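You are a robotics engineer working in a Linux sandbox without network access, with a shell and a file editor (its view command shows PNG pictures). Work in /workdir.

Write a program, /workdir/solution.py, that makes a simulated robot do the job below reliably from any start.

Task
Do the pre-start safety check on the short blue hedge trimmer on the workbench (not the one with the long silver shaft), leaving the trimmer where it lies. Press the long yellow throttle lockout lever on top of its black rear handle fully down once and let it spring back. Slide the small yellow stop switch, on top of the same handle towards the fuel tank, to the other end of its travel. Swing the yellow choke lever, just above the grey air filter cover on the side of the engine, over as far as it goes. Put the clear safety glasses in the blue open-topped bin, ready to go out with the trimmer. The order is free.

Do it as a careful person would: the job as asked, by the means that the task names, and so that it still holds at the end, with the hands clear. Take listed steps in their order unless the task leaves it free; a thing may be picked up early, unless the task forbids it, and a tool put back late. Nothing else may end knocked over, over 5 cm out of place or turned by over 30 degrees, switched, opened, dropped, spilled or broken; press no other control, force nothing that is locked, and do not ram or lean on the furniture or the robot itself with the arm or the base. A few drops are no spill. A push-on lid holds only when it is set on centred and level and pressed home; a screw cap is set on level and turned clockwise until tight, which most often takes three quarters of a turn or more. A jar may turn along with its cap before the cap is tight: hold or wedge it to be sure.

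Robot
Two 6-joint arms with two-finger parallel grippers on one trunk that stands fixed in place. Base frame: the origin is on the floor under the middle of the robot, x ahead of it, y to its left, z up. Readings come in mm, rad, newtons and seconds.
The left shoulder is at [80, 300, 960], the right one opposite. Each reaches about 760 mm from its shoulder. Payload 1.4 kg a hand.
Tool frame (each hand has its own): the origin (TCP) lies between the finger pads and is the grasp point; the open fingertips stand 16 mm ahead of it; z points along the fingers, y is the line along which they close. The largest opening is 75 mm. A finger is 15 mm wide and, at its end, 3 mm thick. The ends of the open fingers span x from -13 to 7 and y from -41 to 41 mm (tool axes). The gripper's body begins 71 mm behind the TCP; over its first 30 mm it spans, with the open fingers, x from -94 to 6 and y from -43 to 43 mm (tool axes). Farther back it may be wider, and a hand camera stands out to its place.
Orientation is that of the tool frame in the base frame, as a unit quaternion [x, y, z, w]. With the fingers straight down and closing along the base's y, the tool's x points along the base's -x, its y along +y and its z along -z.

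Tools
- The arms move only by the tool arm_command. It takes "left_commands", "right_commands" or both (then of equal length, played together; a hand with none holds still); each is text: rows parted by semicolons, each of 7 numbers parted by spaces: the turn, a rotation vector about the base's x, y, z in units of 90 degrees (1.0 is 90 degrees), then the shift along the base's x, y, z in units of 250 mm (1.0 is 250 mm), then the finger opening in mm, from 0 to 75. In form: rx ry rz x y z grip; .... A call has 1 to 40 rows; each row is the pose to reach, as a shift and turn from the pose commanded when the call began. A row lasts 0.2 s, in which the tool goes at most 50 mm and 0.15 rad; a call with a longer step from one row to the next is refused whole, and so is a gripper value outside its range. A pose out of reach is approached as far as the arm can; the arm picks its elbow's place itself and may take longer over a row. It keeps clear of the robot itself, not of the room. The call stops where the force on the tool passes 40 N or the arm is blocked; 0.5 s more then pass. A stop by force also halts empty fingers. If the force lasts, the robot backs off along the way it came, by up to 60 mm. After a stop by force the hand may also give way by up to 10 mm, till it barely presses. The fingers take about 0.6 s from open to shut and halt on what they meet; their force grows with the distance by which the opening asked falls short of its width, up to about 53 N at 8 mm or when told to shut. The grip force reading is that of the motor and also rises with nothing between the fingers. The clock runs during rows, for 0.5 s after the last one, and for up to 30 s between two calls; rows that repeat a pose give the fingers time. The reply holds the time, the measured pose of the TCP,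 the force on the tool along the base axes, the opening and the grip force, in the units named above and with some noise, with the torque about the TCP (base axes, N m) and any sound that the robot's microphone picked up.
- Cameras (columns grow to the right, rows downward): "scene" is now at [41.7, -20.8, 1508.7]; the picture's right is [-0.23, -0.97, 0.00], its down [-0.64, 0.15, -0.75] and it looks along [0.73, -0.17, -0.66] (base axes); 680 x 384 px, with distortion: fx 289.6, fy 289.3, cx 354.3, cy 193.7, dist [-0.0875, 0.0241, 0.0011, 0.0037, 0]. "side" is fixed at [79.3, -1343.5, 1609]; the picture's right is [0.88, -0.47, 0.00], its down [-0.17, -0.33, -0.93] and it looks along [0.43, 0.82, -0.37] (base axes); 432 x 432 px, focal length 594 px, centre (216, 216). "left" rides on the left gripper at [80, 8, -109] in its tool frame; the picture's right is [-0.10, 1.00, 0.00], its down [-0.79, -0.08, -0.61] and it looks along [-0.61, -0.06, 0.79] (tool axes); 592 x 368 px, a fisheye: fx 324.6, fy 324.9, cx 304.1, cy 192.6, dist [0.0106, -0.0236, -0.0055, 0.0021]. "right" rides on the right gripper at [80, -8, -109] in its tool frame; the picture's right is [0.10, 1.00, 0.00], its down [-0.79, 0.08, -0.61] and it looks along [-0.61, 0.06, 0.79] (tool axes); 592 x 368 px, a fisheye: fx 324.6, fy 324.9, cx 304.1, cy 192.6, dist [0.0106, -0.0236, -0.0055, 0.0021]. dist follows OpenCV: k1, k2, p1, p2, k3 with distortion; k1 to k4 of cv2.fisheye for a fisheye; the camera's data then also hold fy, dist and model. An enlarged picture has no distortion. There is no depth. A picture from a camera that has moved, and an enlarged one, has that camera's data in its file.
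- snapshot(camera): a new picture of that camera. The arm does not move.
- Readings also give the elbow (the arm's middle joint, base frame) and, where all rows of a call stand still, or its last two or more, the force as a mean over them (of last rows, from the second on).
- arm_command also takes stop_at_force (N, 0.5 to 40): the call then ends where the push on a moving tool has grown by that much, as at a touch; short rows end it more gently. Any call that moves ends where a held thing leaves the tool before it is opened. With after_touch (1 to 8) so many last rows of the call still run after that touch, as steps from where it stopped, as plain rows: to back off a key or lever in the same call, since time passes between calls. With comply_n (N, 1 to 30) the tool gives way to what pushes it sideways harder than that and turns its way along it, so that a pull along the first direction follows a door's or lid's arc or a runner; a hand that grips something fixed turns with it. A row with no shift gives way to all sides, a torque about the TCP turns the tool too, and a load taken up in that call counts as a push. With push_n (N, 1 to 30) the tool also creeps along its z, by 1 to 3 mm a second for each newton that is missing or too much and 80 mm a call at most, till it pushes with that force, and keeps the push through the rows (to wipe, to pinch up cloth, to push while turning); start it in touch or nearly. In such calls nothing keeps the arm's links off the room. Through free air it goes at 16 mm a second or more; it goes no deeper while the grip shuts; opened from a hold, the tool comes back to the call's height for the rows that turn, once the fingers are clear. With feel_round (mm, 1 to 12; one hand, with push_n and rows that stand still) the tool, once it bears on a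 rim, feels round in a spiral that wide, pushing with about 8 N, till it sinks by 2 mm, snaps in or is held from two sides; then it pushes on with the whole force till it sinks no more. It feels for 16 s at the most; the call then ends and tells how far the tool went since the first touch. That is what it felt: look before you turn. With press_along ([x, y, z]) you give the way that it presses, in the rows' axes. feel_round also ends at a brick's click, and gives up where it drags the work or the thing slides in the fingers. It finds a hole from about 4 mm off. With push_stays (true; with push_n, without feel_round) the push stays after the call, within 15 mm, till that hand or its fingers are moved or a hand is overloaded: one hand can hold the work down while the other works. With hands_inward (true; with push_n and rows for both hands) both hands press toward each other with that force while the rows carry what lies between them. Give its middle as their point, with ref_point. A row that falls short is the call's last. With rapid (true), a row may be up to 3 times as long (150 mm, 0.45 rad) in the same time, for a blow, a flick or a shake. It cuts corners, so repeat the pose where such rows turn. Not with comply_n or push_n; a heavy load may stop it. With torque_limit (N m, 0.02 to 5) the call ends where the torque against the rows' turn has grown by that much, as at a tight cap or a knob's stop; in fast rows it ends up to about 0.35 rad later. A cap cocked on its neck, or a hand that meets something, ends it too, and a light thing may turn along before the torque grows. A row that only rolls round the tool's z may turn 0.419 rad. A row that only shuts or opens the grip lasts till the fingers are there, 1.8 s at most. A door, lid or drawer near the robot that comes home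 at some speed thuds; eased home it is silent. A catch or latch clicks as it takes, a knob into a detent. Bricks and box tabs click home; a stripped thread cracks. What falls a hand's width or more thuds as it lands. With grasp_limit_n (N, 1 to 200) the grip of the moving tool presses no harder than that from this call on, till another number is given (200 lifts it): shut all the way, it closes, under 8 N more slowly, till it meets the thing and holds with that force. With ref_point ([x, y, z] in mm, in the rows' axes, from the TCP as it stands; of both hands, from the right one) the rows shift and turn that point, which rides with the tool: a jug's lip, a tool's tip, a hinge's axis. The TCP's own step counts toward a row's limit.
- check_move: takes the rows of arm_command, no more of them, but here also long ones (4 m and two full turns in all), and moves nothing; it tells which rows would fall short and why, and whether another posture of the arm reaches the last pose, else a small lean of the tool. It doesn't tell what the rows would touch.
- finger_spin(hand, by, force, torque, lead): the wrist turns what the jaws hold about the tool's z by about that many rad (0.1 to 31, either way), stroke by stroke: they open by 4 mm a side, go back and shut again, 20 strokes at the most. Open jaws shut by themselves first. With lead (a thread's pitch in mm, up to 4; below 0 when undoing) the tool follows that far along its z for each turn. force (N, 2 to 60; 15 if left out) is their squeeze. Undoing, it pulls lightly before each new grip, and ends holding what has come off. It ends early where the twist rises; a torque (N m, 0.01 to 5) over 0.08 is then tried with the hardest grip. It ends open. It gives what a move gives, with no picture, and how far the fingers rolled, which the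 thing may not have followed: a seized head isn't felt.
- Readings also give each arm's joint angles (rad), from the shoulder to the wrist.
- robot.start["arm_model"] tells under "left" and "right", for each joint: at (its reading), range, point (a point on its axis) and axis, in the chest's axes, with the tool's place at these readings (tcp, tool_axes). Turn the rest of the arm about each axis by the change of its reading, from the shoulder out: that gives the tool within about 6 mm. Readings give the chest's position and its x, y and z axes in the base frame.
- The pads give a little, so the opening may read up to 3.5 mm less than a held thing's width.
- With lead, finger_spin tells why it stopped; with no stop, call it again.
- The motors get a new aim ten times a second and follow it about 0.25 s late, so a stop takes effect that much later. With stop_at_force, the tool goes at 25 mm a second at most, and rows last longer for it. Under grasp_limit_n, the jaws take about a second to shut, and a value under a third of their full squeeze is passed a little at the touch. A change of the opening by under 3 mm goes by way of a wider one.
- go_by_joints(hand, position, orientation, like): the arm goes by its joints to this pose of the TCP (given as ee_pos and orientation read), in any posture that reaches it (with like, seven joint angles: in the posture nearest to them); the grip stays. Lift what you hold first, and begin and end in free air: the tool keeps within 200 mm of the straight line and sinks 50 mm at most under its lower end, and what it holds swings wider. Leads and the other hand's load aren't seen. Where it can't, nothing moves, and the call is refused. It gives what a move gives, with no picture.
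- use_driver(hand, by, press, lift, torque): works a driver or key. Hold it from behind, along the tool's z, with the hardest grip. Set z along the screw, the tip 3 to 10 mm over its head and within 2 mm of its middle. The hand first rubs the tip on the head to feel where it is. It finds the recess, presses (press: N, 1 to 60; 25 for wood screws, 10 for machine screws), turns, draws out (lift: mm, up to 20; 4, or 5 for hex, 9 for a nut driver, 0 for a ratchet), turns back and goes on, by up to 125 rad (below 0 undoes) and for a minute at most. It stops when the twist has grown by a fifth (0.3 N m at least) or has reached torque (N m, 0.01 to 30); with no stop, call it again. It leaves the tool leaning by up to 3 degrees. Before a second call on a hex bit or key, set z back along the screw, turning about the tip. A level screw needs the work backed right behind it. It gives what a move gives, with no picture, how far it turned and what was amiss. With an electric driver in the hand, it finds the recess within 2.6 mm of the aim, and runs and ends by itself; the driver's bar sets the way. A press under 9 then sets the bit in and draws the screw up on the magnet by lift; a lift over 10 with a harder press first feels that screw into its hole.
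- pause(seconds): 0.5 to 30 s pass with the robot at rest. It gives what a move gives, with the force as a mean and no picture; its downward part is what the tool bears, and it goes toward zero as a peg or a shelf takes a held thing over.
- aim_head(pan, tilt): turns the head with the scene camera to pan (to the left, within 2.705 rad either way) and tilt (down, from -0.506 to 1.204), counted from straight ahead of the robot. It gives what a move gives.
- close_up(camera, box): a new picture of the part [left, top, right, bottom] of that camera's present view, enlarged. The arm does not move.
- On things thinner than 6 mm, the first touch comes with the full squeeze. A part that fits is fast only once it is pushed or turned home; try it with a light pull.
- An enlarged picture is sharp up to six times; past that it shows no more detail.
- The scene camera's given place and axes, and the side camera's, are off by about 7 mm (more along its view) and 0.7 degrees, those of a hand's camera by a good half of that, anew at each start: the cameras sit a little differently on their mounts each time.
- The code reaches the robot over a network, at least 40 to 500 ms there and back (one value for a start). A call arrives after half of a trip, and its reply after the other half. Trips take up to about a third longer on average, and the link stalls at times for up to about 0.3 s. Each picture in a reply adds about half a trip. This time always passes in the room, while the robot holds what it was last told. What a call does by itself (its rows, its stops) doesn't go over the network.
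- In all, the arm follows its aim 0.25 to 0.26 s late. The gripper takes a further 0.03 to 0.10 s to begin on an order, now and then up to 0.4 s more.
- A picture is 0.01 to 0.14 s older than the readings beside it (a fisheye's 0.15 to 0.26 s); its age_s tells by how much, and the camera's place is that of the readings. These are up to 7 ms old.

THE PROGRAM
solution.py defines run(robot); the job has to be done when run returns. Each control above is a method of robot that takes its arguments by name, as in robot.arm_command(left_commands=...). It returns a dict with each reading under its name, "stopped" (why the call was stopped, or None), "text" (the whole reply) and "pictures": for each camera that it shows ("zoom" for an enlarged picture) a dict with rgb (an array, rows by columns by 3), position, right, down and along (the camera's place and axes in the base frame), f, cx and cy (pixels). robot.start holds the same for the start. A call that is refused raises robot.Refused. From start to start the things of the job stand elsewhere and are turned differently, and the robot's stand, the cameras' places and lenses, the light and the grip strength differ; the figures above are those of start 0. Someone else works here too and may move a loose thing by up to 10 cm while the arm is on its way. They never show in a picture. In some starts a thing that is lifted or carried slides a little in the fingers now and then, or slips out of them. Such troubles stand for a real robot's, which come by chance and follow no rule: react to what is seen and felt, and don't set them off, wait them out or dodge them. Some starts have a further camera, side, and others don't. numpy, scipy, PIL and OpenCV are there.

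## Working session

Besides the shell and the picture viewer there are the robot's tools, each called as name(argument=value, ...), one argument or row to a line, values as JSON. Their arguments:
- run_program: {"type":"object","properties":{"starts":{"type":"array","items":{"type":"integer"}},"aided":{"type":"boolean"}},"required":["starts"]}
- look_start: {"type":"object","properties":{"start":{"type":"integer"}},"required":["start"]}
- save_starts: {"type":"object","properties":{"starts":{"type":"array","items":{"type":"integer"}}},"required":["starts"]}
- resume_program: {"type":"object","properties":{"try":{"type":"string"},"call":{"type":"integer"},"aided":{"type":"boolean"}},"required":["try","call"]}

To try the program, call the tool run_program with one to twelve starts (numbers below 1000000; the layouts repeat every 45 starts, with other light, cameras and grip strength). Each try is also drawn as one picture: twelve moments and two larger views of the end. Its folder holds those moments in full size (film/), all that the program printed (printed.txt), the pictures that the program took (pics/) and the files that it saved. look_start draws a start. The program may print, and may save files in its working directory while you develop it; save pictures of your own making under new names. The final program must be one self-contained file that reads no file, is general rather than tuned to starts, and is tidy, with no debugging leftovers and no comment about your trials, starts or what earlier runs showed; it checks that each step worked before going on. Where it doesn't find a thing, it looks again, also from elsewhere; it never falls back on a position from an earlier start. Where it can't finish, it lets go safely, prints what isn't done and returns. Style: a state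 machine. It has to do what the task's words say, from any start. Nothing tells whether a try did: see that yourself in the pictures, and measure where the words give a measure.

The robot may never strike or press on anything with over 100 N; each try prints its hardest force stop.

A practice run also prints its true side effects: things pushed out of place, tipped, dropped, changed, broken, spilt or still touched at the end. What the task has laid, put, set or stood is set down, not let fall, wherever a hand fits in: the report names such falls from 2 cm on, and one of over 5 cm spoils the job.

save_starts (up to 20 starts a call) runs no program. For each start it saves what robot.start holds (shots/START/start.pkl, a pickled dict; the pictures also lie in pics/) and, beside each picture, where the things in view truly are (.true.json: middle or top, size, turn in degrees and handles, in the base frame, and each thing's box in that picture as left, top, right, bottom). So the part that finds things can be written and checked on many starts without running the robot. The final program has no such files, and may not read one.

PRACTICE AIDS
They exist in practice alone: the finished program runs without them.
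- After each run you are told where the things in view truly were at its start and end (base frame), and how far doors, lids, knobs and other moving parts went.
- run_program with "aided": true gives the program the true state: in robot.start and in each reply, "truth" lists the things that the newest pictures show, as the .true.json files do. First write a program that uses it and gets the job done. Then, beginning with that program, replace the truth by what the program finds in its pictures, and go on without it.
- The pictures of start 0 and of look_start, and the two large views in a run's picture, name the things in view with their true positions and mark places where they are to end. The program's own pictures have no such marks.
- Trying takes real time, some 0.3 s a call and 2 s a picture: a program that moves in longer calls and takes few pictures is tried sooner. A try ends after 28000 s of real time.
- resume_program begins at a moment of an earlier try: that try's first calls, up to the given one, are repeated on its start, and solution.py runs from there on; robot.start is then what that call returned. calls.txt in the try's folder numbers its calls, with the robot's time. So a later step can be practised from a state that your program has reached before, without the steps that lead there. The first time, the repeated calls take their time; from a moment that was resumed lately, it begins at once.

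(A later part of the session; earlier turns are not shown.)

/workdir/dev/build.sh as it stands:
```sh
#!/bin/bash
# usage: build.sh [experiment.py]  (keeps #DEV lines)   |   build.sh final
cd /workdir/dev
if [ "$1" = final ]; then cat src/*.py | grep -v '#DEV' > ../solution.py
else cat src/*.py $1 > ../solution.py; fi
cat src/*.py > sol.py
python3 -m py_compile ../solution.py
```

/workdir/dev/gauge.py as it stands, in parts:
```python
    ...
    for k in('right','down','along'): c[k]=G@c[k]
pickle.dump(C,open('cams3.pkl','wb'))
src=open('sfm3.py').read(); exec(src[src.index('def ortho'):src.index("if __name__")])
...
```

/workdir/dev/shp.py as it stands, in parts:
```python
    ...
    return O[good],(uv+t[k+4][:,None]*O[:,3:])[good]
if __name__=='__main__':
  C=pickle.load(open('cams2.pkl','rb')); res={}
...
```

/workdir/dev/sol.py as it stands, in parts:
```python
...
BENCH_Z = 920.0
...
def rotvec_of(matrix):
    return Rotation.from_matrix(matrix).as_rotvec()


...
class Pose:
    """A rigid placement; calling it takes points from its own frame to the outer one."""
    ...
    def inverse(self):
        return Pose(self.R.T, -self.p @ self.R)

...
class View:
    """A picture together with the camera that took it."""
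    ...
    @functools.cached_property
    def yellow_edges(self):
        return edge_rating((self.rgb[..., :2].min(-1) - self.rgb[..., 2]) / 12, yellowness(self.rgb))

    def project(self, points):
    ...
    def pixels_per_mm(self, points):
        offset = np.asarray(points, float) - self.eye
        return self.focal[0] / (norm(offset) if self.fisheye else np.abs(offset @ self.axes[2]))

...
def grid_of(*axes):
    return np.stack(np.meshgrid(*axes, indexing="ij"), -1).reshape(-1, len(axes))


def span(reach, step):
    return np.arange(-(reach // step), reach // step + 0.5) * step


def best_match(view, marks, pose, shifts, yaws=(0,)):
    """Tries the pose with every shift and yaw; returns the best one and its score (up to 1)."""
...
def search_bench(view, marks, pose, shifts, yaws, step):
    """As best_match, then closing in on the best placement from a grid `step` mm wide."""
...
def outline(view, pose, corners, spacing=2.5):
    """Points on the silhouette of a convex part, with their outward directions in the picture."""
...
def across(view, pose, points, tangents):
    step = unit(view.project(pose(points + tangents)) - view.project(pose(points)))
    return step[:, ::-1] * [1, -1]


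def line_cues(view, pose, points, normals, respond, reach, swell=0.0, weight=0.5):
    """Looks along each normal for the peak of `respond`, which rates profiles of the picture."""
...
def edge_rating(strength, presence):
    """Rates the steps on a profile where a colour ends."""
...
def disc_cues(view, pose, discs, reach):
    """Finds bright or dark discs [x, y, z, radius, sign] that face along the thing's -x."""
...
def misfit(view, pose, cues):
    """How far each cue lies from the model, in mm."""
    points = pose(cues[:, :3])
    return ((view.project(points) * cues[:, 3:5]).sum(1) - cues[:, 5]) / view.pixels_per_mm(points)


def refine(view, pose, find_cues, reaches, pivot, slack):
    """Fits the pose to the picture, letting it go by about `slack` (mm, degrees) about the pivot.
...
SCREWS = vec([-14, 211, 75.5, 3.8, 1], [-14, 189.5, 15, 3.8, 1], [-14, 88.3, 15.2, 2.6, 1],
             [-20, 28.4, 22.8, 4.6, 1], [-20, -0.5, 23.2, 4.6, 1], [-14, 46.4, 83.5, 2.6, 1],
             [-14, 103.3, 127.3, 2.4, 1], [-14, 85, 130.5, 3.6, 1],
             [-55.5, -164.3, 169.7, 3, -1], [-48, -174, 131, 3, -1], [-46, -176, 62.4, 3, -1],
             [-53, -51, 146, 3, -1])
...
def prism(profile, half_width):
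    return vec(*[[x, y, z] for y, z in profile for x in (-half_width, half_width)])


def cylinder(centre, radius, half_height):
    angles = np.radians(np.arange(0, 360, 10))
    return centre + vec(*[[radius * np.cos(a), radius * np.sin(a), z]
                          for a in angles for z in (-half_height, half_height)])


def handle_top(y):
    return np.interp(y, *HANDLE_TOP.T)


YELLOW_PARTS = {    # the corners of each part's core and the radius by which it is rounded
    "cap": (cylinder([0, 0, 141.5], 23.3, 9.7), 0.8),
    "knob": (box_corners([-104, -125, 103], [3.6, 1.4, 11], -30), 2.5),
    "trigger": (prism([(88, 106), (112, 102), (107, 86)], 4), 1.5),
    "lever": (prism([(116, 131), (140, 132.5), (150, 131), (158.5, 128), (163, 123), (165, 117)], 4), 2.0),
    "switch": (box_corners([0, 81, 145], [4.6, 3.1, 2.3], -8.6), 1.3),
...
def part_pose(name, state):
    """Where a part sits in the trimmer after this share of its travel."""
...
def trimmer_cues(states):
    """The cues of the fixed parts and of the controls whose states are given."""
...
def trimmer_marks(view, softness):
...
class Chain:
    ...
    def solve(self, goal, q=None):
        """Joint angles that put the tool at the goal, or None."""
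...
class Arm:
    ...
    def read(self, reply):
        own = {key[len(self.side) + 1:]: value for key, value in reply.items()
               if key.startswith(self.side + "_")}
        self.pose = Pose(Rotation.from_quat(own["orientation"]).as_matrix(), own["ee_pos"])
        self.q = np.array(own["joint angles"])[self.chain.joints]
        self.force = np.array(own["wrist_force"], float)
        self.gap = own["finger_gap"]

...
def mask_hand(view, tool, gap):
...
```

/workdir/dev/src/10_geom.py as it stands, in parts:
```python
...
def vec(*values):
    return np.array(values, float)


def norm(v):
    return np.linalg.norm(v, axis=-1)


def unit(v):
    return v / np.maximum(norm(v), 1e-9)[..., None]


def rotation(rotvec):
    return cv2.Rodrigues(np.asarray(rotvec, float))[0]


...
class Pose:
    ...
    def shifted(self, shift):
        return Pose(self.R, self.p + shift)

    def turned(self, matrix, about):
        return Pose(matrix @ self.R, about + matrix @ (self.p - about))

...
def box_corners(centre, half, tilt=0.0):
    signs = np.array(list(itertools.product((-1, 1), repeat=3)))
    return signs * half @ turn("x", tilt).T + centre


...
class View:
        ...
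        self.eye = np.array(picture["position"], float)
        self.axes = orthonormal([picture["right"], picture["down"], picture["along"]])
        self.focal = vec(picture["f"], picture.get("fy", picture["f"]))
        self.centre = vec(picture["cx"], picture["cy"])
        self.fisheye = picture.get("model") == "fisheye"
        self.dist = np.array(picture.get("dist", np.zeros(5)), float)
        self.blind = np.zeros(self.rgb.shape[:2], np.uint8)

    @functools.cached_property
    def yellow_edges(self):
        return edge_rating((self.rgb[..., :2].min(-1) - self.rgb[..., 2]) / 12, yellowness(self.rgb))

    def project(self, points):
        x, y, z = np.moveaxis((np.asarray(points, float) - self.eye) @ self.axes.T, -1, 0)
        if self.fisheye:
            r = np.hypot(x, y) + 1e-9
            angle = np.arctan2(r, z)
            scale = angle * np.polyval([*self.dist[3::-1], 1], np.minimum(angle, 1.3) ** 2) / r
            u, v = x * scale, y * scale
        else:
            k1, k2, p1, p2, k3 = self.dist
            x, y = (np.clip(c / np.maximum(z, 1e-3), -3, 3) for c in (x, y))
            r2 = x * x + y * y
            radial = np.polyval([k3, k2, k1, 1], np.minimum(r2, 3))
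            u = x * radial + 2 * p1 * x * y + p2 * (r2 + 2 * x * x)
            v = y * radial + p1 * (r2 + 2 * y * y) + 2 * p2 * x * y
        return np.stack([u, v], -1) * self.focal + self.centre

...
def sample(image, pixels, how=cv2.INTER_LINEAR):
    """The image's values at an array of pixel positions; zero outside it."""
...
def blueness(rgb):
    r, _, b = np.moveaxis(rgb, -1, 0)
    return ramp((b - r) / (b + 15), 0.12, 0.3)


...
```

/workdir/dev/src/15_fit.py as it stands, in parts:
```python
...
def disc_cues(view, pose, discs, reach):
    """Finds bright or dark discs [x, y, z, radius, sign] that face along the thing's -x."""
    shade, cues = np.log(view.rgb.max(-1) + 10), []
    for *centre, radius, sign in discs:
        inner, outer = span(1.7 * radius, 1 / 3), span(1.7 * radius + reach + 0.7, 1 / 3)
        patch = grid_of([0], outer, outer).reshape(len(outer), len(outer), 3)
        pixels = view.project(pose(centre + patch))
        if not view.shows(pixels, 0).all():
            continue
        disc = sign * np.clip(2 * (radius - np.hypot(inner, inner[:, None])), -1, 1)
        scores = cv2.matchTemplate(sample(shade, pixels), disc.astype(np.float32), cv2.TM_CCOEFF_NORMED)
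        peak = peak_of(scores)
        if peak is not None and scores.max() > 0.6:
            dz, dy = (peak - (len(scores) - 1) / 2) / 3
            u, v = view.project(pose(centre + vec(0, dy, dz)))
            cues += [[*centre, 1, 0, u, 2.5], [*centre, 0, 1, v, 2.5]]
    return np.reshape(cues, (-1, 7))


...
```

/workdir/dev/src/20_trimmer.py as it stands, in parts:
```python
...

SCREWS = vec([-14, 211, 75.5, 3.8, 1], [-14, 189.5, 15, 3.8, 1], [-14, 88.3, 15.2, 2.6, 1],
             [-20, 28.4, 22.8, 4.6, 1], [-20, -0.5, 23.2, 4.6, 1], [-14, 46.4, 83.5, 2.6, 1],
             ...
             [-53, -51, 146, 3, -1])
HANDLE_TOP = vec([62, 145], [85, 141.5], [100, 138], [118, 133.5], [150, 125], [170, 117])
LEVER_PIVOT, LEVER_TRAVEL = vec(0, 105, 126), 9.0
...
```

```bash
cd /workdir/dev && cat > ov.py <<'E'
from sol import *
from PIL import Image
def draw(view,pose,cues=None,states=None,k=2,rot=False,extra=()):
    im=cv2.resize(view.rgb.astype(np.uint8),None,fx=k,fy=k,interpolation=cv2.INTER_CUBIC)
    def dot(p,c,r=1):
        if np.abs(p).max()<1e4: cv2.circle(im,tuple(((p+.5)*k-.5).round().astype(int).tolist()),r,c,-1)
    if states is not None:
        for n,(c,r) in YELLOW_PARTS.items():
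            P,N=outline(view,pose,part_pose(n,states.get(n,0))(c))
            for p in view.project(pose(P))+N*(r*view.pixels_per_mm(pose(P)))[:,None]: dot(p,(255,0,255))
        for p in view.project(pose(SCREWS[:,:3])): dot(p,(255,0,0),2)
    if cues is not None and len(cues):
        for c in cues:
            p=view.project(pose(c[:3])); dot(p+c[3:5]*(c[5]-p@c[3:5]),(0,255,0))
    for P,c in extra:
        for p in view.project(P): dot(p,c)
    return im[::-1,::-1] if rot else im
def sheet(ims,cols,path='/workdir/dev/v.png',scale=1):
    h=max(i.shape[0] for i in ims); w=max(i.shape[1] for i in ims); W=np.zeros((h*((len(ims)+cols-1)//cols),w*cols,3),np.uint8)
    for i,m in enumerate(ims): W[(i//cols)*h:(i//cols)*h+m.shape[0],(i%cols)*w:(i%cols)*w+m.shape[1]]=m
    if scale!=1: W=cv2.resize(W,None,fx=scale,fy=scale,interpolation=cv2.INTER_AREA)
    Image.fromarray(W).save(path); print(W.shape)
E
cat > t2.py <<'E'
from ov import *
import pickle,time,truth as TT
Z=dict(lever=0,switch=0,choke=0); ims=[]; out=[]
for s in (2,5,40,18):
    S=pickle.load(open(f'../runs/011_start{s}/S.pkl','rb')); F=Pose(*S[0]['F'])
    v=View(S[0]['pic'])
    P,sc=search_bench(v,trimmer_marks(v,2),Pose(np.eye(3),[0,0,BENCH_Z]),grid_of(np.arange(350,950,12),np.arange(-750,750,12),[0]),span(60,10),12)
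    for d in S[1:]:
        if d['kind'] in ('glasses','bin','cal','calz'): continue
        v=View(d['pic']); t=time.time()
        if 'tool' in d:
            mask_hand(v,Pose(*d['tool']),d['gap'])
            piv=P([-10,100,130]) if d['kind'][0]=='h' else P([-60,-110,130])
            k=v.pixels_per_mm(piv)
            Q,sc=best_match(v,trimmer_marks(v,3*k),P,grid_of(span(30,5),span(30,5),span(20,5)),span(4,4))
            Q,c=refine(v,Q,trimmer_cues(Z),(8,5,3,2,2),piv,(15,4))
        else:
            Q,c=refine(v,P,trimmer_cues(Z),(10,5,3,2,2),P([0,0,100]),(15,2))
        rel=F.inverse()@Q
        print(s,d['kind'],round(sc,2),len(c),(c[:,6]>1).sum()//2,'rms',np.sqrt((misfit(v,Q,c)**2).mean()).round(2),(rel([0,0,120])-[0,0,120]).round(1),np.degrees(rotvec_of(rel.R)).round(1),round(time.time()-t,2))
        out.append((s,d['kind'],v,Q))
        if s==5: ims.append(draw(v,Q,c,Z,rot='tool' in d))
pickle.dump([(s,k,{a:b for a,b in v.__dict__.items() if a!='yellow_edges'},(Q.R,Q.p)) for s,k,v,Q in out],open('fits.pkl','wb'))
sheet([ims[i] for i in (0,1,4,5,6,7)],2,scale=.62)
E
python3 t2.py
```

```text
2 all 0.84 94 6 rms 0.43 [ -0.6  -0.9 -12.4] [ 1.4 -0.1  1.4] 0.13
2 handle 0.84 49 5 rms 0.43 [  0.1  -0.9 -13.2] [ 1.5 -0.   1.5] 0.12
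2 engine 0.84 83 4 rms 0.48 [  1.9  -1.2 -14.5] [1.8 0.3 1.4] 0.11
2 h_far 0.64 43 2 rms 0.43 [-8.2  1.6 -4.6] [2.8 2.5 0.5] 0.12
2 h_near 0.3 62 1 rms 0.31 [-2.  -3.4 -4.8] [ 1.4 -0.6 -3.6] 0.12
2 h_near 0.46 58 0 rms 0.25 [-1.4 -3.1 -4.6] [2.3 2.2 5.6] 0.12
2 c_far 0.7 89 4 rms 0.44 [ 0.8 -4.9 -4.8] [ 2.9  3.5 -1.2] 0.12
2 c_near 0.56 35 2 rms 0.42 [10.  -0.7 -1.1] [-1.5 -2.8  1.6] 0.13
2 c_turn 0.44 46 1 rms 0.39 [-5.1  1.4  1.5] [2.4 0.4 4. ] 0.12
5 all 0.87 91 6 rms 0.55 [-12.1  -1.    6.3] [ 1.9 -0.5  0.3] 0.13
5 handle 0.87 42 4 rms 0.46 [-9.1  0.1  3.5] [ 1.9 -0.4  0. ] 0.13
5 engine 0.87 50 4 rms 0.57 [-15.4  -1.2   5.6] [ 2.   3.1 -0.3] 0.12
5 h_far 0.56 53 2 rms 0.55 [  2.3   0.9 -17.4] [ 1.2  2.4 -1.5] 0.12
5 h_near 0.45 67 1 rms 0.38 [  3.7   1.2 -10.1] [-2.   3.3 -3. ] 0.12
5 h_near 0.49 70 0 rms 0.27 [  0.3   0.5 -13.4] [-1.5  3.5  1.9] 0.12
5 c_far 0.62 79 4 rms 0.56 [  4.7  11.6 -26.8] [ 2.2  7.5 -0.6] 0.12
5 c_near 0.56 63 1 rms 0.47 [ 15.   12.9 -22.6] [1.2 5.1 1.9] 0.12
5 c_turn 0.45 39 1 rms 0.31 [ 16.9  -3.1 -25.1] [-0.5  0.9  2.2] 0.12
40 all 0.87 113 7 rms 0.48 [4.1 7.8 5. ] [ 2.4 -1.   1.1] 0.12
40 handle 0.87 64 5 rms 0.48 [4.5 7.7 4.3] [ 2.6 -0.9  1.3] 0.12
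40 engine 0.87 72 4 rms 0.48 [3.6 6.8 5.4] [ 2.7 -0.7  0.9] 0.12
40 h_far 0.47 75 1 rms 0.29 [  1.6   0.1 -21.4] [ 2.4  2.4 -3.6] 0.12
40 h_near 0.32 78 1 rms 0.28 [  3.3  -5.1 -21.1] [ 3.   1.4 -2.8] 0.12
40 h_near 0.42 48 1 rms 0.32 [  0.9  -2.5 -16.3] [ 2.8  1.4 -3.6] 0.12
40 c_far 0.6 84 4 rms 0.45 [-3.7  1.2 -6.6] [ 5.5  4.6 -0.1] 0.12
40 c_near 0.48 28 2 rms 0.36 [27.3 15.9 -3.8] [ 0.3 -3.7  7.6] 0.12
40 c_turn 0.42 47 2 rms 0.36 [ 5.1 -0.5 -4.9] [ 3.5 -0.1  0.6] 0.12
18 all 0.81 82 6 rms 0.42 [-3.7  4.   8.7] [ 1.3 -1.9  1.1] 0.12
18 handle 0.81 36 5 rms 0.61 [-4.4  2.6  9.2] [ 1.5 -1.8  1.3] 0.12
18 engine 0.81 65 4 rms 0.5 [-0.1  4.6  5.6] [ 1.7 -1.3  0.8] 0.12
18 h_far 0.47 28 1 rms 0.46 [29.5 10.2 12.5] [ 5.9 -1.   4.4] 0.12
18 h_near 0.33 24 1 rms 0.43 [10.  21.5 13.5] [ 2.  -2.9 -2.9] 0.12
18 h_near 0.44 29 0 rms 0.35 [21.8 12.5 16.3] [ 3.4 -0.1  3. ] 0.12
18 c_far 0.44 92 4 rms 0.46 [ 1.2 -4.  34.9] [ 3.4 -0.6 -0.7] 0.12
18 c_near 0.46 65 1 rms 0.55 [ 4.8 -4.6 31.5] [ 2.5 -2.3  0.1] 0.12
18 c_turn 0.39 51 2 rms 0.4 [ 7.2 -4.6 29.7] [ 3.1 -4.1 -1.1] 0.12
(1432, 1686, 3)
```

View /workdir/dev/v.png

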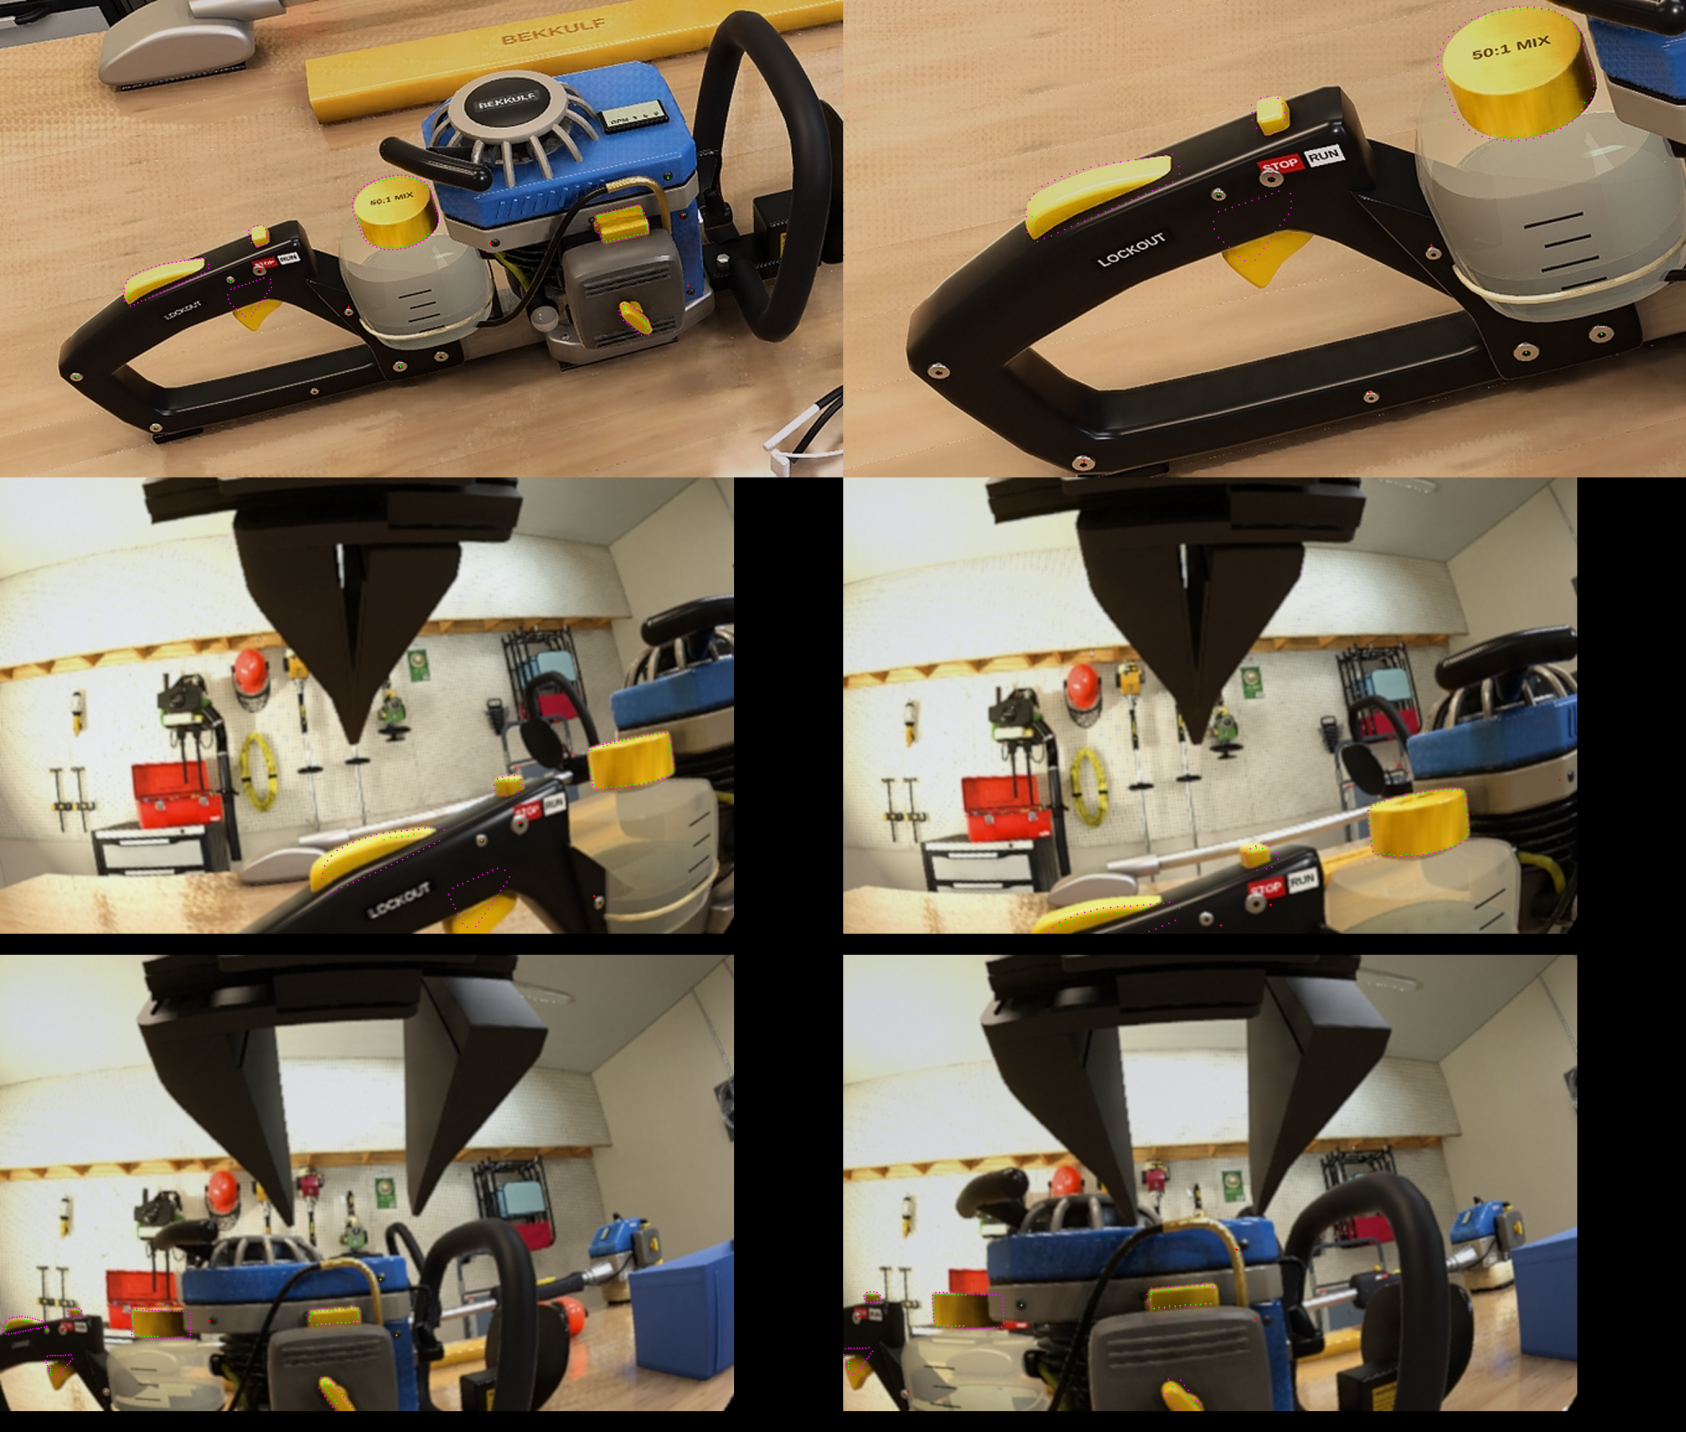

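```bash
cd /workdir/dev && cat > t3.py <<'E'
from ov import *
import pickle
C=pickle.load(open('cams3.pkl','rb'))
print(len(C),C[0].keys(),C[0]['rgb'].shape)
V=[View(c) for c in C]
def ortho(v,pose,axis,val,ra,rb,k=4):
    a=np.arange(ra[0],ra[1],np.sign(ra[1]-ra[0])/k); b=np.arange(rb[0],rb[1],np.sign(rb[1]-rb[0])/k); A,B=np.meshgrid(a,b)
    P=np.stack([0*A+val,A,B],-1) if axis=='x' else np.stack([B,A,0*A+val],-1)
    im=np.ascontiguousarray(sample(v.rgb,v.project(pose(P))).astype(np.uint8))
    for t in range(-400,400,20):
        if min(ra)<t<max(ra): c=int(abs(t-ra[0])*k); im[::3,c]=(0,255,0); cv2.putText(im,str(t),(c+2,12),0,.4,(255,0,0))
        if min(rb)<t<max(rb): c=int(abs(t-rb[0])*k); im[c,::3]=(0,255,0); cv2.putText(im,str(t),(2,c-2),0,.4,(255,0,0))
    return im
if __name__=='__main__':
  for i,v in enumerate(V): print(i,v.eye.round(),v.axes[2].round(2),round(v.focal[0]),end=' | ')
E
python3 t3.py
```

```text
67 dict_keys(['position', 'right', 'down', 'along', 'f', 'cx', 'cy', 'age_s', 'rgb', 'view']) (385, 680, 3)
0 [-488. -177.  565.] [ 0.79 -0.02 -0.61] 741 | 1 [-488. -177.  565.] [ 0.79 -0.02 -0.61] 1546 | 2 [-488. -177.  565.] [ 0.79 -0.02 -0.61] 1906 | 3 [-488. -177.  565.] [ 0.79 -0.02 -0.61] 1875 | 4 [-203.  266.  120.] [ 0.74 -0.67 -0.1 ] 537 | 5 [-160.  279.  158.] [ 0.59 -0.73 -0.34] 534 | 6 [-235.  155.  189.] [ 0.88 -0.27 -0.39] 530 | 7 [-231.   96.  109.] [ 1.    0.   -0.03] 531 | 8 [-213.  150.  150.] [ 0.95 -0.2  -0.24] 544 | 9 [-267.  150.  180.] [ 0.92 -0.13 -0.36] 538 | 10 [-252.   26.  101.] [ 0.97  0.21 -0.07] 526 | 11 [-242.  187.   85.] [ 0.93 -0.36  0.06] 536 | 12 [-243.   88.   91.] [ 1.    0.03 -0.01] 539 | 13 [-221.  134.  168.] [ 0.93 -0.19 -0.3 ] 535 | 14 [-226.  214.  128.] [ 0.86 -0.46 -0.21] 534 | 15 [-228.   58.  149.] [ 0.94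  0.21 -0.28] 542 | 16 [-191.  212.  171.] [ 0.73 -0.61 -0.31] 506 | 17 [-201.  176.  145.] [ 0.88 -0.38 -0.28] 533 | 18 [-287.  -91.  179.] [ 0.95 -0.23 -0.22] 529 | 19 [-279. -134.  100.] [ 1.   -0.06  0.08] 526 | 20 [-282. -104.   89.] [ 0.97 -0.13  0.21] 536 | 21 [-275. -170.  106.] [0.98 0.14 0.15] 533 | 22 [-293.  -98.  146.] [ 0.96 -0.26 -0.07] 519 | 23 [-279.   -0.  142.] [ 0.84 -0.55 -0.05] 537 | 24 [-283. -113.  126.] [ 0.99 -0.11 -0.02] 535 | 25 [-277.  -76.  158.] [ 0.96 -0.26 -0.12] 540 | 26 [-302.  -97.   97.] [ 0.98 -0.18  0.11] 536 | 27 [-290. -102.  203.] [ 0.95 -0.16 -0.26] 536 | 28 [-271. -118.  102.] [ 0.98 -0.15  0.14] 524 | 29 [-291. -118.  180.] [ 0.98 -0.09 -0.17] 538 | 30 [-217.  190.   94.] [ 0.61 -0.79  0.03] 527 | 31 [-218.  154.  121.] [ 0.69 -0.72 -0.1 ] 527 | 32 [-194.  142.  125.] [ 0.65 -0.76 -0.03] 521 | 33 [-239.   96.  109.] [ 0.84 -0.54 -0.03] 524 | 34 [-194.  172.  176.] [ 0.62 -0.74 -0.27] 542 | 35 [-235.   43.  183.] [ 0.66 -0.74 -0.11] 631 | 36 [-247.   20.  225.] [ 0.68 -0.63 -0.37] 646 | 37 [-240.   16.  186.] [ 0.73 -0.64 -0.25] 652 | 38 [-253.  -12.  110.] [ 0.81 -0.58  0.1 ] 643 | 39 [-257.   -6.  111.] [ 0.82 -0.57  0.08] 650 | 40 [-238. -187.  266.] [ 0.82  0.25 -0.51] 641 | 41 [-272. -153.  212.] [ 0.93  0.06 -0.37] 647 | 42 [-253. -197.  245.] [ 0.84  0.35 -0.41] 640 | 43 [-229. -204.  316.] [ 0.71  0.32 -0.63] 637 | 44 [-238. -151.  298.] [ 0.76  0.09 -0.65] 650 | 45 [-241.  -69.  321.] [ 0.77 -0.24 -0.59] 629 | 46 [-230.  -64.  298.] [ 0.74 -0.26 -0.62] 647 | 47 [-225.  -63.  328.] [ 0.67 -0.22 -0.71] 648 | 48 [-249.  -66.  254.] [ 0.84 -0.26 -0.48] 651 | 49 [-159.   52.  266.] [ 0.75  0.21 -0.63] 640 | 50 [-160.   41.  199.] [ 0.87  0.31 -0.38] 636 | 51 [-170.   46.  248.] [ 0.78  0.32 -0.54] 640 | 52 [-126.   13.  258.]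 [ 0.66  0.35 -0.66] 629 | 53 [-170.  209.  276.] [ 0.6  -0.36 -0.71] 646 | 54 [-138.  209.  204.] [ 0.71 -0.46 -0.53] 643 | 55 [-117.  229.  228.] [ 0.47 -0.6  -0.64] 638 | 56 [-209.   75.  135.] [ 0.86 -0.51 -0.06] 646 | 57 [-246.   29.   93.] [ 0.93 -0.35  0.03] 641 | 58 [-201.  111.  123.] [ 0.73 -0.69 -0.  ] 635 | 59 [-191.  118.  124.] [ 0.76 -0.64 -0.1 ] 652 | 60 [-235. -253.  161.] [0.79 0.59 0.16] 972 | 61 [-155. -239.  282.] [ 0.14  0.76 -0.64] 922 | 62 [-236.  -29.  195.] [ 0.82 -0.58 -0.02] 961 | 63 [-201. -167.  293.] [ 0.7   0.32 -0.64] 999 | 64 [-656.  -67.  556.] [ 0.77 -0.17 -0.62] 884 | 65 [-656.  -67.  556.] [ 0.77 -0.17 -0.62] 1658 | 66 [-656.  -67.  556.] [ 0.77 -0.17 -0.62] 1700 | 
```

```bash
cd /workdir/dev && cat > t4.py <<'E'
from t3 import *
I=Pose(np.eye(3),np.zeros(3))
sheet([ortho(V[12],I,'x',-3,(225,-35),(170,10),3),ortho(V[24],I,'x',-55,(20,-220),(215,50),3),ortho(V[47],I,'z',180,(0,-220),(70,-90),3),ortho(V[19],I,'x',-55,(20,-220),(215,50),3)],2)
E
python3 t4.py
```

```text
67 dict_keys(['position', 'right', 'down', 'along', 'f', 'cx', 'cy', 'age_s', 'rgb', 'view']) (385, 680, 3)
(990, 1560, 3)
```

View /workdir/dev/v.png

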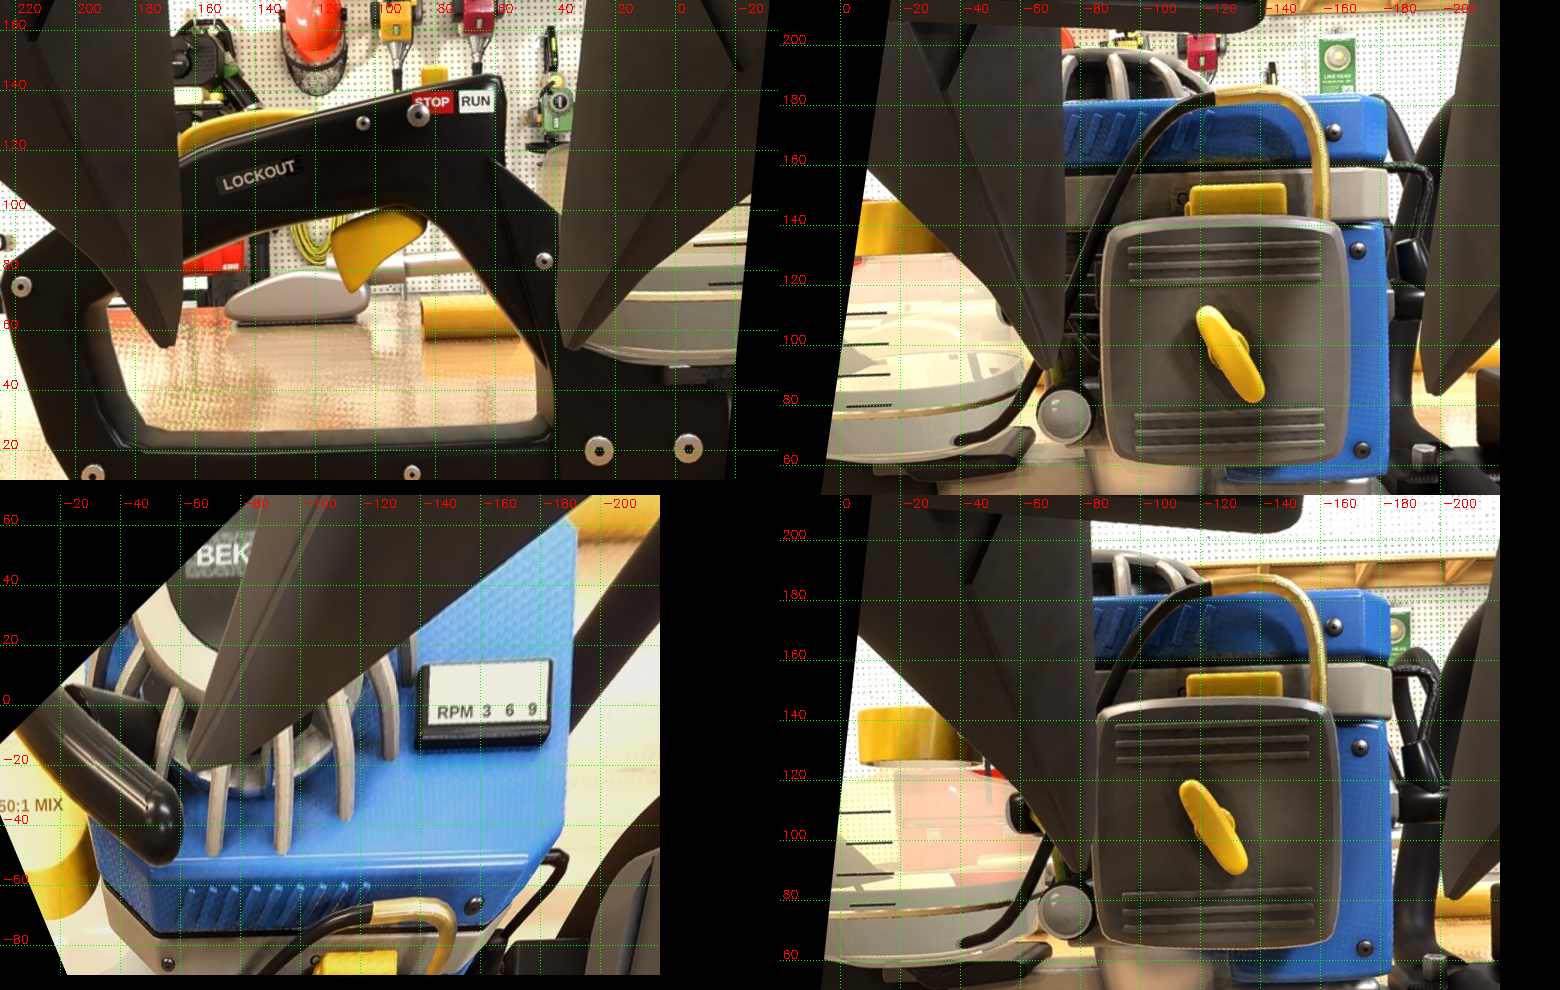

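```bash
cd /workdir/dev && python3 - <<'E'
p='/workdir/dev/src/10_geom.py'; s=open(p).read()
s=s.replace('''    def project(self, points):''','''    @functools.cached_property
    def blue_edges(self):
        return edge_rating((self.rgb[..., 2] - self.rgb[..., 0]) / 12, blueness(self.rgb))

    def project(self, points):''')
open(p,'w').write(s)
E
./build.sh; cat > ba.py <<'E'
from ov import *
import pickle,sys,time
import sol
from scipy.sparse import lil_matrix
I=Pose(np.eye(3),np.zeros(3))
def cover(p):
    w,y0,y1,a0,b0,a1,b1,z0,z1,ins,xc=p; o=[]
    for z,i in ((z0,0),(z1,ins)):
        for sx in (-1,1): o+=[[xc+sx*(w-i),y0-b0,z],[xc+sx*(w-a0-i),y0-i,z],[xc+sx*(w-i),y1+b1,z],[xc+sx*(w-a1-i),y1+i,z]]
    return np.array(o)
SH={'cap':(lambda p:cylinder(p[:3],p[3],p[4]),[0,0,141.5,23.3,9.7],.8),
 'knob':(lambda p:box_corners(p[:3],p[3:6],p[6]),[-104,-125,100,3.6,1.4,11,-30],2.5),
 'trigger':(lambda p:prism(p[2:].reshape(-1,2),p[1])+[p[0],0,0],[0,4,112.5,93,112,83,107,75,86,96],1.5),
 'lever':(lambda p:prism(p[2:].reshape(-1,2),p[1])+[p[0],0,0],[0,4,116,131,140,132,150,130.5,158.5,127,163,122,165,116],2.),
 'switch':(lambda p:box_corners(p[:3],p[3:6],-8.6),[0,81,144,4.6,3.1,2.3],1.3),
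 'choke':(lambda p:box_corners(p[:3],p[3:6]),[-63,-131,147.5,8.1,13.7,3.7],1.3),
 'cover':(cover,[54,-31,-182,14,14,14,14,162,181,2,0],1.5)}
def outline2(view,pose,corners,spacing):
    pixels=view.project(pose(corners)); hull=cv2.convexHull(pixels.astype(np.float32),returnPoints=False).ravel(); nx=np.roll(hull,-1)
    lengths=norm(pixels[nx]-pixels[hull])/view.pixels_per_mm(pose(corners[hull])); along=np.arange(spacing/2,lengths.sum(),spacing)
    side=np.searchsorted(np.cumsum(lengths),along); share=1-(np.cumsum(lengths)[side]-along)/lengths[side]
    W=np.zeros((len(side),len(corners))); W[np.arange(len(side)),hull[side]]=1-share; W[np.arange(len(side)),nx[side]]+=share
    P=W@corners; return P,across(view,pose,P,unit(corners[nx]-corners[hull])[side]),W
def measure(v,pose,M,reach):
    out={}
    for n,(f,_,r) in SH.items():
        P,N,W=outline2(v,pose,f(M[n]),6 if n=='cover' else 2.5)
        ok=P[:,2]+r>handle_top(P[:,1])+2 if n in('lever','switch') else P[:,2]<92 if n=='trigger' else np.ones(len(P),bool)
        P,N,W=P[ok],N[ok],W[ok]
        c=line_cues(v,pose,P,N,v.blue_edges if n=='cover' else v.yellow_edges,reach,r)
        idx=[np.argmin(norm(P-x[:3])) for x in c]; out[n]=(W[idx],c)
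    D=np.c_[M['screws'].reshape(-1,3),SCREWS[:,3:]]; c=disc_cues(v,pose,D,reach)
    out['screws']=(np.eye(len(D))[[np.argmin(norm(D[:,:3]-x[:3])) for x in c]],c)
    return out
def verts(M): return {**{n:f(M[n]) for n,(f,_,_) in SH.items()},'screws':M['screws'].reshape(-1,3)}
def load():
    VS=[]
    for c in pickle.load(open('cams3.pkl','rb')):
        v=View(c); r=v.rgb.max(-1); VS.append([v,I,'c3'])
    for s,k,d,(R,p) in pickle.load(open('fits.pkl','rb')):
        v=View.__new__(View); v.__dict__.update(d); VS.append([v,Pose(R,p),(s,k)])
    return VS
if __name__=='__main__':
  VS=load()
  M={n:np.array(p,float) for n,(_,p,_) in SH.items()}; M['screws']=SCREWS[:,:3].ravel().copy(); M0={k:v.copy() for k,v in M.items()}
  names=list(M); cut=np.cumsum([len(M[n]) for n in names])[:-1]; x0=np.concatenate([M0[n] for n in names])
  for it,reach in enumerate((4,4,3,3,2,2,1.5,1.5)):
    if it in(0,2,4):
      for e in VS:
        if e[2]!='c3' or it: e[1],c=refine(e[0],e[1],lambda v,p,r:np.vstack([c for _,c in measure(v,p,M,r).values()]),(7,4,3) if e[2]!='c3' else (3,),e[1]([0,0,120]),(10,3))
    ME=[measure(v,P,M,reach) for v,P,_ in VS]
    for _ in range(4):
        x=np.concatenate([M[n] for n in names]); V0=verts(M); nV=np.vstack(list(V0.values())); 
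        dV=np.stack([np.vstack(list(verts(dict(zip(names,np.split(x+.01*e,cut)))).values()))-nV for e in np.eye(len(x))],-1)*100
        off=dict(zip(V0,np.r_[0,np.cumsum([len(a) for a in V0.values()])]))
        A=np.eye(len(x))/2**2; b=-(x-x0)/2**2; keep=[]; alle=[]
        for (v,P,tag),me in zip(VS,ME):
            c=np.vstack([np.c_[W@V0[n],cc[:,3:]] for n,(W,cc) in me.items()]); 
            if len(c)<15: keep.append(None); continue
            dP=np.concatenate([np.einsum('ij,jkl->ikl',W,dV[off[n]:off[n]+W.shape[1]]) for n,(W,cc) in me.items()])
            e=misfit(v,P,c); g=np.stack([misfit(v,P,c+np.r_[.01*a,0,0,0,0])-e for a in np.eye(3)],1)*100
            Jm=np.einsum('ik,ikl->il',g,dP); Jp=np.c_[g,np.cross(c[:,:3]-[0,0,120],g)]
            w=(c[:,6]/.5)**2/(1+(e/(reach/4))**2)**2; alle.append(e)
            Hpp=Jp.T*w@Jp+np.diag([.05]*3+[1000]*3); Hpm=Jp.T*w@Jm; bp=-Jp.T*w@e; Hi=np.linalg.inv(Hpp)
            A+=Jm.T*w@Jm-Hpm.T@Hi@Hpm*1.0; b+=-Jm.T*w@e-Hpm.T@Hi@bp; keep.append((Hi,Hpm,bp))
        dx=np.linalg.solve(A,b); M=dict(zip(names,np.split(x+dx,cut)))
        for e,k in zip(VS,keep):
            if k: d=k[0]@(k[2]-k[1]@dx); e[1]=e[1]@I.turned(rotation(d[3:]),vec(0,0,120)).shifted(d[:3])
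    print(it,reach,np.median(np.abs(np.concatenate(alle))).round(3),len(np.concatenate(alle)))
  np.set_printoptions(suppress=True,precision=1,linewidth=150)
  for n in M: print(n,M[n].reshape(-1,3) if n=='screws' else M[n],sum(len(m[n][1]) for m in ME))
  print('screw counts',sum(m['screws'][0].sum(0) for m in ME)/2)
  pickle.dump((M,[(P.R,P.p) for _,P,_ in VS]),open('ba.pkl','wb'))
E
time python3 ba.py
```

```text
0 4 0.263 9595
1 4 0.215 10160
2 3 0.198 9842
3 3 0.197 9822
4 2 0.184 9483
5 2 0.182 9442
6 1.5 0.173 9189
7 1.5 0.173 9194
cap [  0.8  -0.7 140.3  22.5   9.4] 2410
knob [-103.9 -124.5  103.4    3.5    1.1   10.9  -30.1] 776
trigger [ -0.9   2.8 113.   92.9 111.   83.7 107.8  75.6  86.1  96.1] 669
lever [  0.8   3.5 116.  132.  139.5 132.1 150.  130.2 159.  127.3 162.3 123.8 163.9 115.7] 496
switch [  0.6  79.3 144.1   4.4   2.9   2.1] 254
choke [ -63.6 -130.8  145.1    8.1   13.4    3.5] 1527
cover [  53.6  -31.4 -184.5   18.7   19.1   11.7   11.1  160.   178.4   -0.1    0.7] 2188
screws [[ -13.5  210.2   78.8]
 [ -14.   190.1   18.9]
 [ -14.2   89.8   16.5]
 [ -17.3   30.8   23.1]
 [ -17.3    2.4   23. ]
 [ -17.1   47.2   83.4]
 [ -13.9  102.7  127.8]
 [ -13.5   83.6  134.1]
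 [ -54.5 -164.   166.4]
 [ -48.5 -173.   127.1]
 [ -49.2 -173.6   58.3]
 [ -54.6  -54.1  145.3]] 874
screw counts [19. 24. 36. 41. 41. 51. 46.  9. 47. 42. 29. 52.]
real	0m30.440s
user	0m32.631s
sys	0m0.931s
```

```bash
cd /workdir/dev && python3 - <<'E'
import re,pickle,numpy as np
p='src/15_fit.py'; s=open(p).read(); s=s.replace('np.log(view.rgb.max(-1) + 10)','np.log(view.rgb[..., 1] + 10)'); open(p,'w').write(s)
M,PS=pickle.load(open('ba.pkl','rb'))
g=lambda P:(np.array(P)-[.7,-.7,0])*1.005
S=g(M['screws'].reshape(-1,3)); 
p='src/20_trimmer.py'; s=open(p).read()
rad=[3.8,3.8,2.6,4.6,4.6,2.6,2.4,3.6,3,3,3,3]; sg=[1]*8+[-1]*4
rows=[f"[{a:.1f}, {b:.1f}, {c:.1f}, {r}, {k}]" for (a,b,c),r,k in zip(S,rad,sg)]
txt="SCREWS = vec("+",\n             ".join(", ".join(rows[i:i+3]) for i in range(0,12,3))+")\n"
s=s[:s.index('SCREWS =')]+txt+s[s.index('HANDLE_TOP ='):]
open(p,'w').write(s)
s=open('ba.py').read()
for a,b in [("[0,0,141.5,23.3,9.7]","[0,0,141,22.6,9.4]"),("[-104,-125,100,3.6,1.4,11,-30]","[-105,-124.4,103.9,3.5,1.1,11,-30]"),("[0,4,112.5,93,112,83,107,75,86,96]","[0,2.8,114.3,93.4,112.3,84.1,109,76,87.2,96.6]"),
 ("[0,4,116,131,140,132,150,130.5,158.5,127,163,122,165,116]","[0,3.5,117.3,132.7,141,132.8,151.4,130.9,160.5,127.9,163.8,124.4,165.4,116.3]"),("[0,81,144,4.6,3.1,2.3]","[0,80.5,144.8,4.4,2.9,2.1]"),("[-63,-131,147.5,8.1,13.7,3.7]","[-64.6,-130.8,145.8,8.1,13.5,3.5]"),("[54,-31,-182,14,14,14,14,162,181,2,0]","[53.9,-30.9,-184.7,18.8,19.2,11.8,11.2,160.8,179.3,0,0]")]:
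    assert a in s; s=s.replace(a,b)
s=s.replace("  VS=load()\n","  VS=load()\n  for e,(R,p) in zip(VS,pickle.load(open('ba0.pkl','rb'))[1]): e[1]=Pose(R,p)\n")
open('ba.py','w').write(s)
E
cp ba.pkl ba0.pkl; ./build.sh; python3 ba.py
```

```text
0 4 0.23 10299
1 4 0.229 10349
2 3 0.211 10040
3 3 0.208 10006
4 2 0.189 9648
5 2 0.188 9631
6 1.5 0.176 9415
7 1.5 0.179 9423
cap [  0.   -0.2 141.   22.6   9.5] 2439
knob [-105.2 -124.   103.7    3.3    1.2   11.   -29.9] 803
trigger [  0.1   4.3 114.1  93.4 112.1  84.5 108.9  76.5  87.2  96.7] 650
lever [ -0.    3.5 117.3 133.  140.3 133.4 151.6 131.4 160.2 128.4 163.  125.5 164.7 116.2] 559
switch [ -0.1  79.9 145.    4.4   3.    2.2] 297
choke [ -64.7 -130.5  145.3    8.2   13.4    3.5] 1572
cover [  53.7  -30.2 -184.5   20.2   20.2   11.4   10.7  160.2  178.8    0.    -0.2] 2183
screws [[ -14.2  211.3   80.4]
 [ -14.5  191.4   20.2]
 [ -14.8   91.    17.3]
 [ -17.9   31.8   23.7]
 [ -18.1    3.3   23.5]
 [ -17.8   48.    84.2]
 [ -14.7  103.4  129. ]
 [ -15.    86.   131.4]
 [ -55.3 -163.8  166. ]
 [ -49.  -172.6  126.5]
 [ -49.5 -173.1   57.5]
 [ -55.6  -53.6  145.7]] 920
screw counts [19. 24. 36. 41. 39. 50. 46. 41. 43. 38. 29. 54.]
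```

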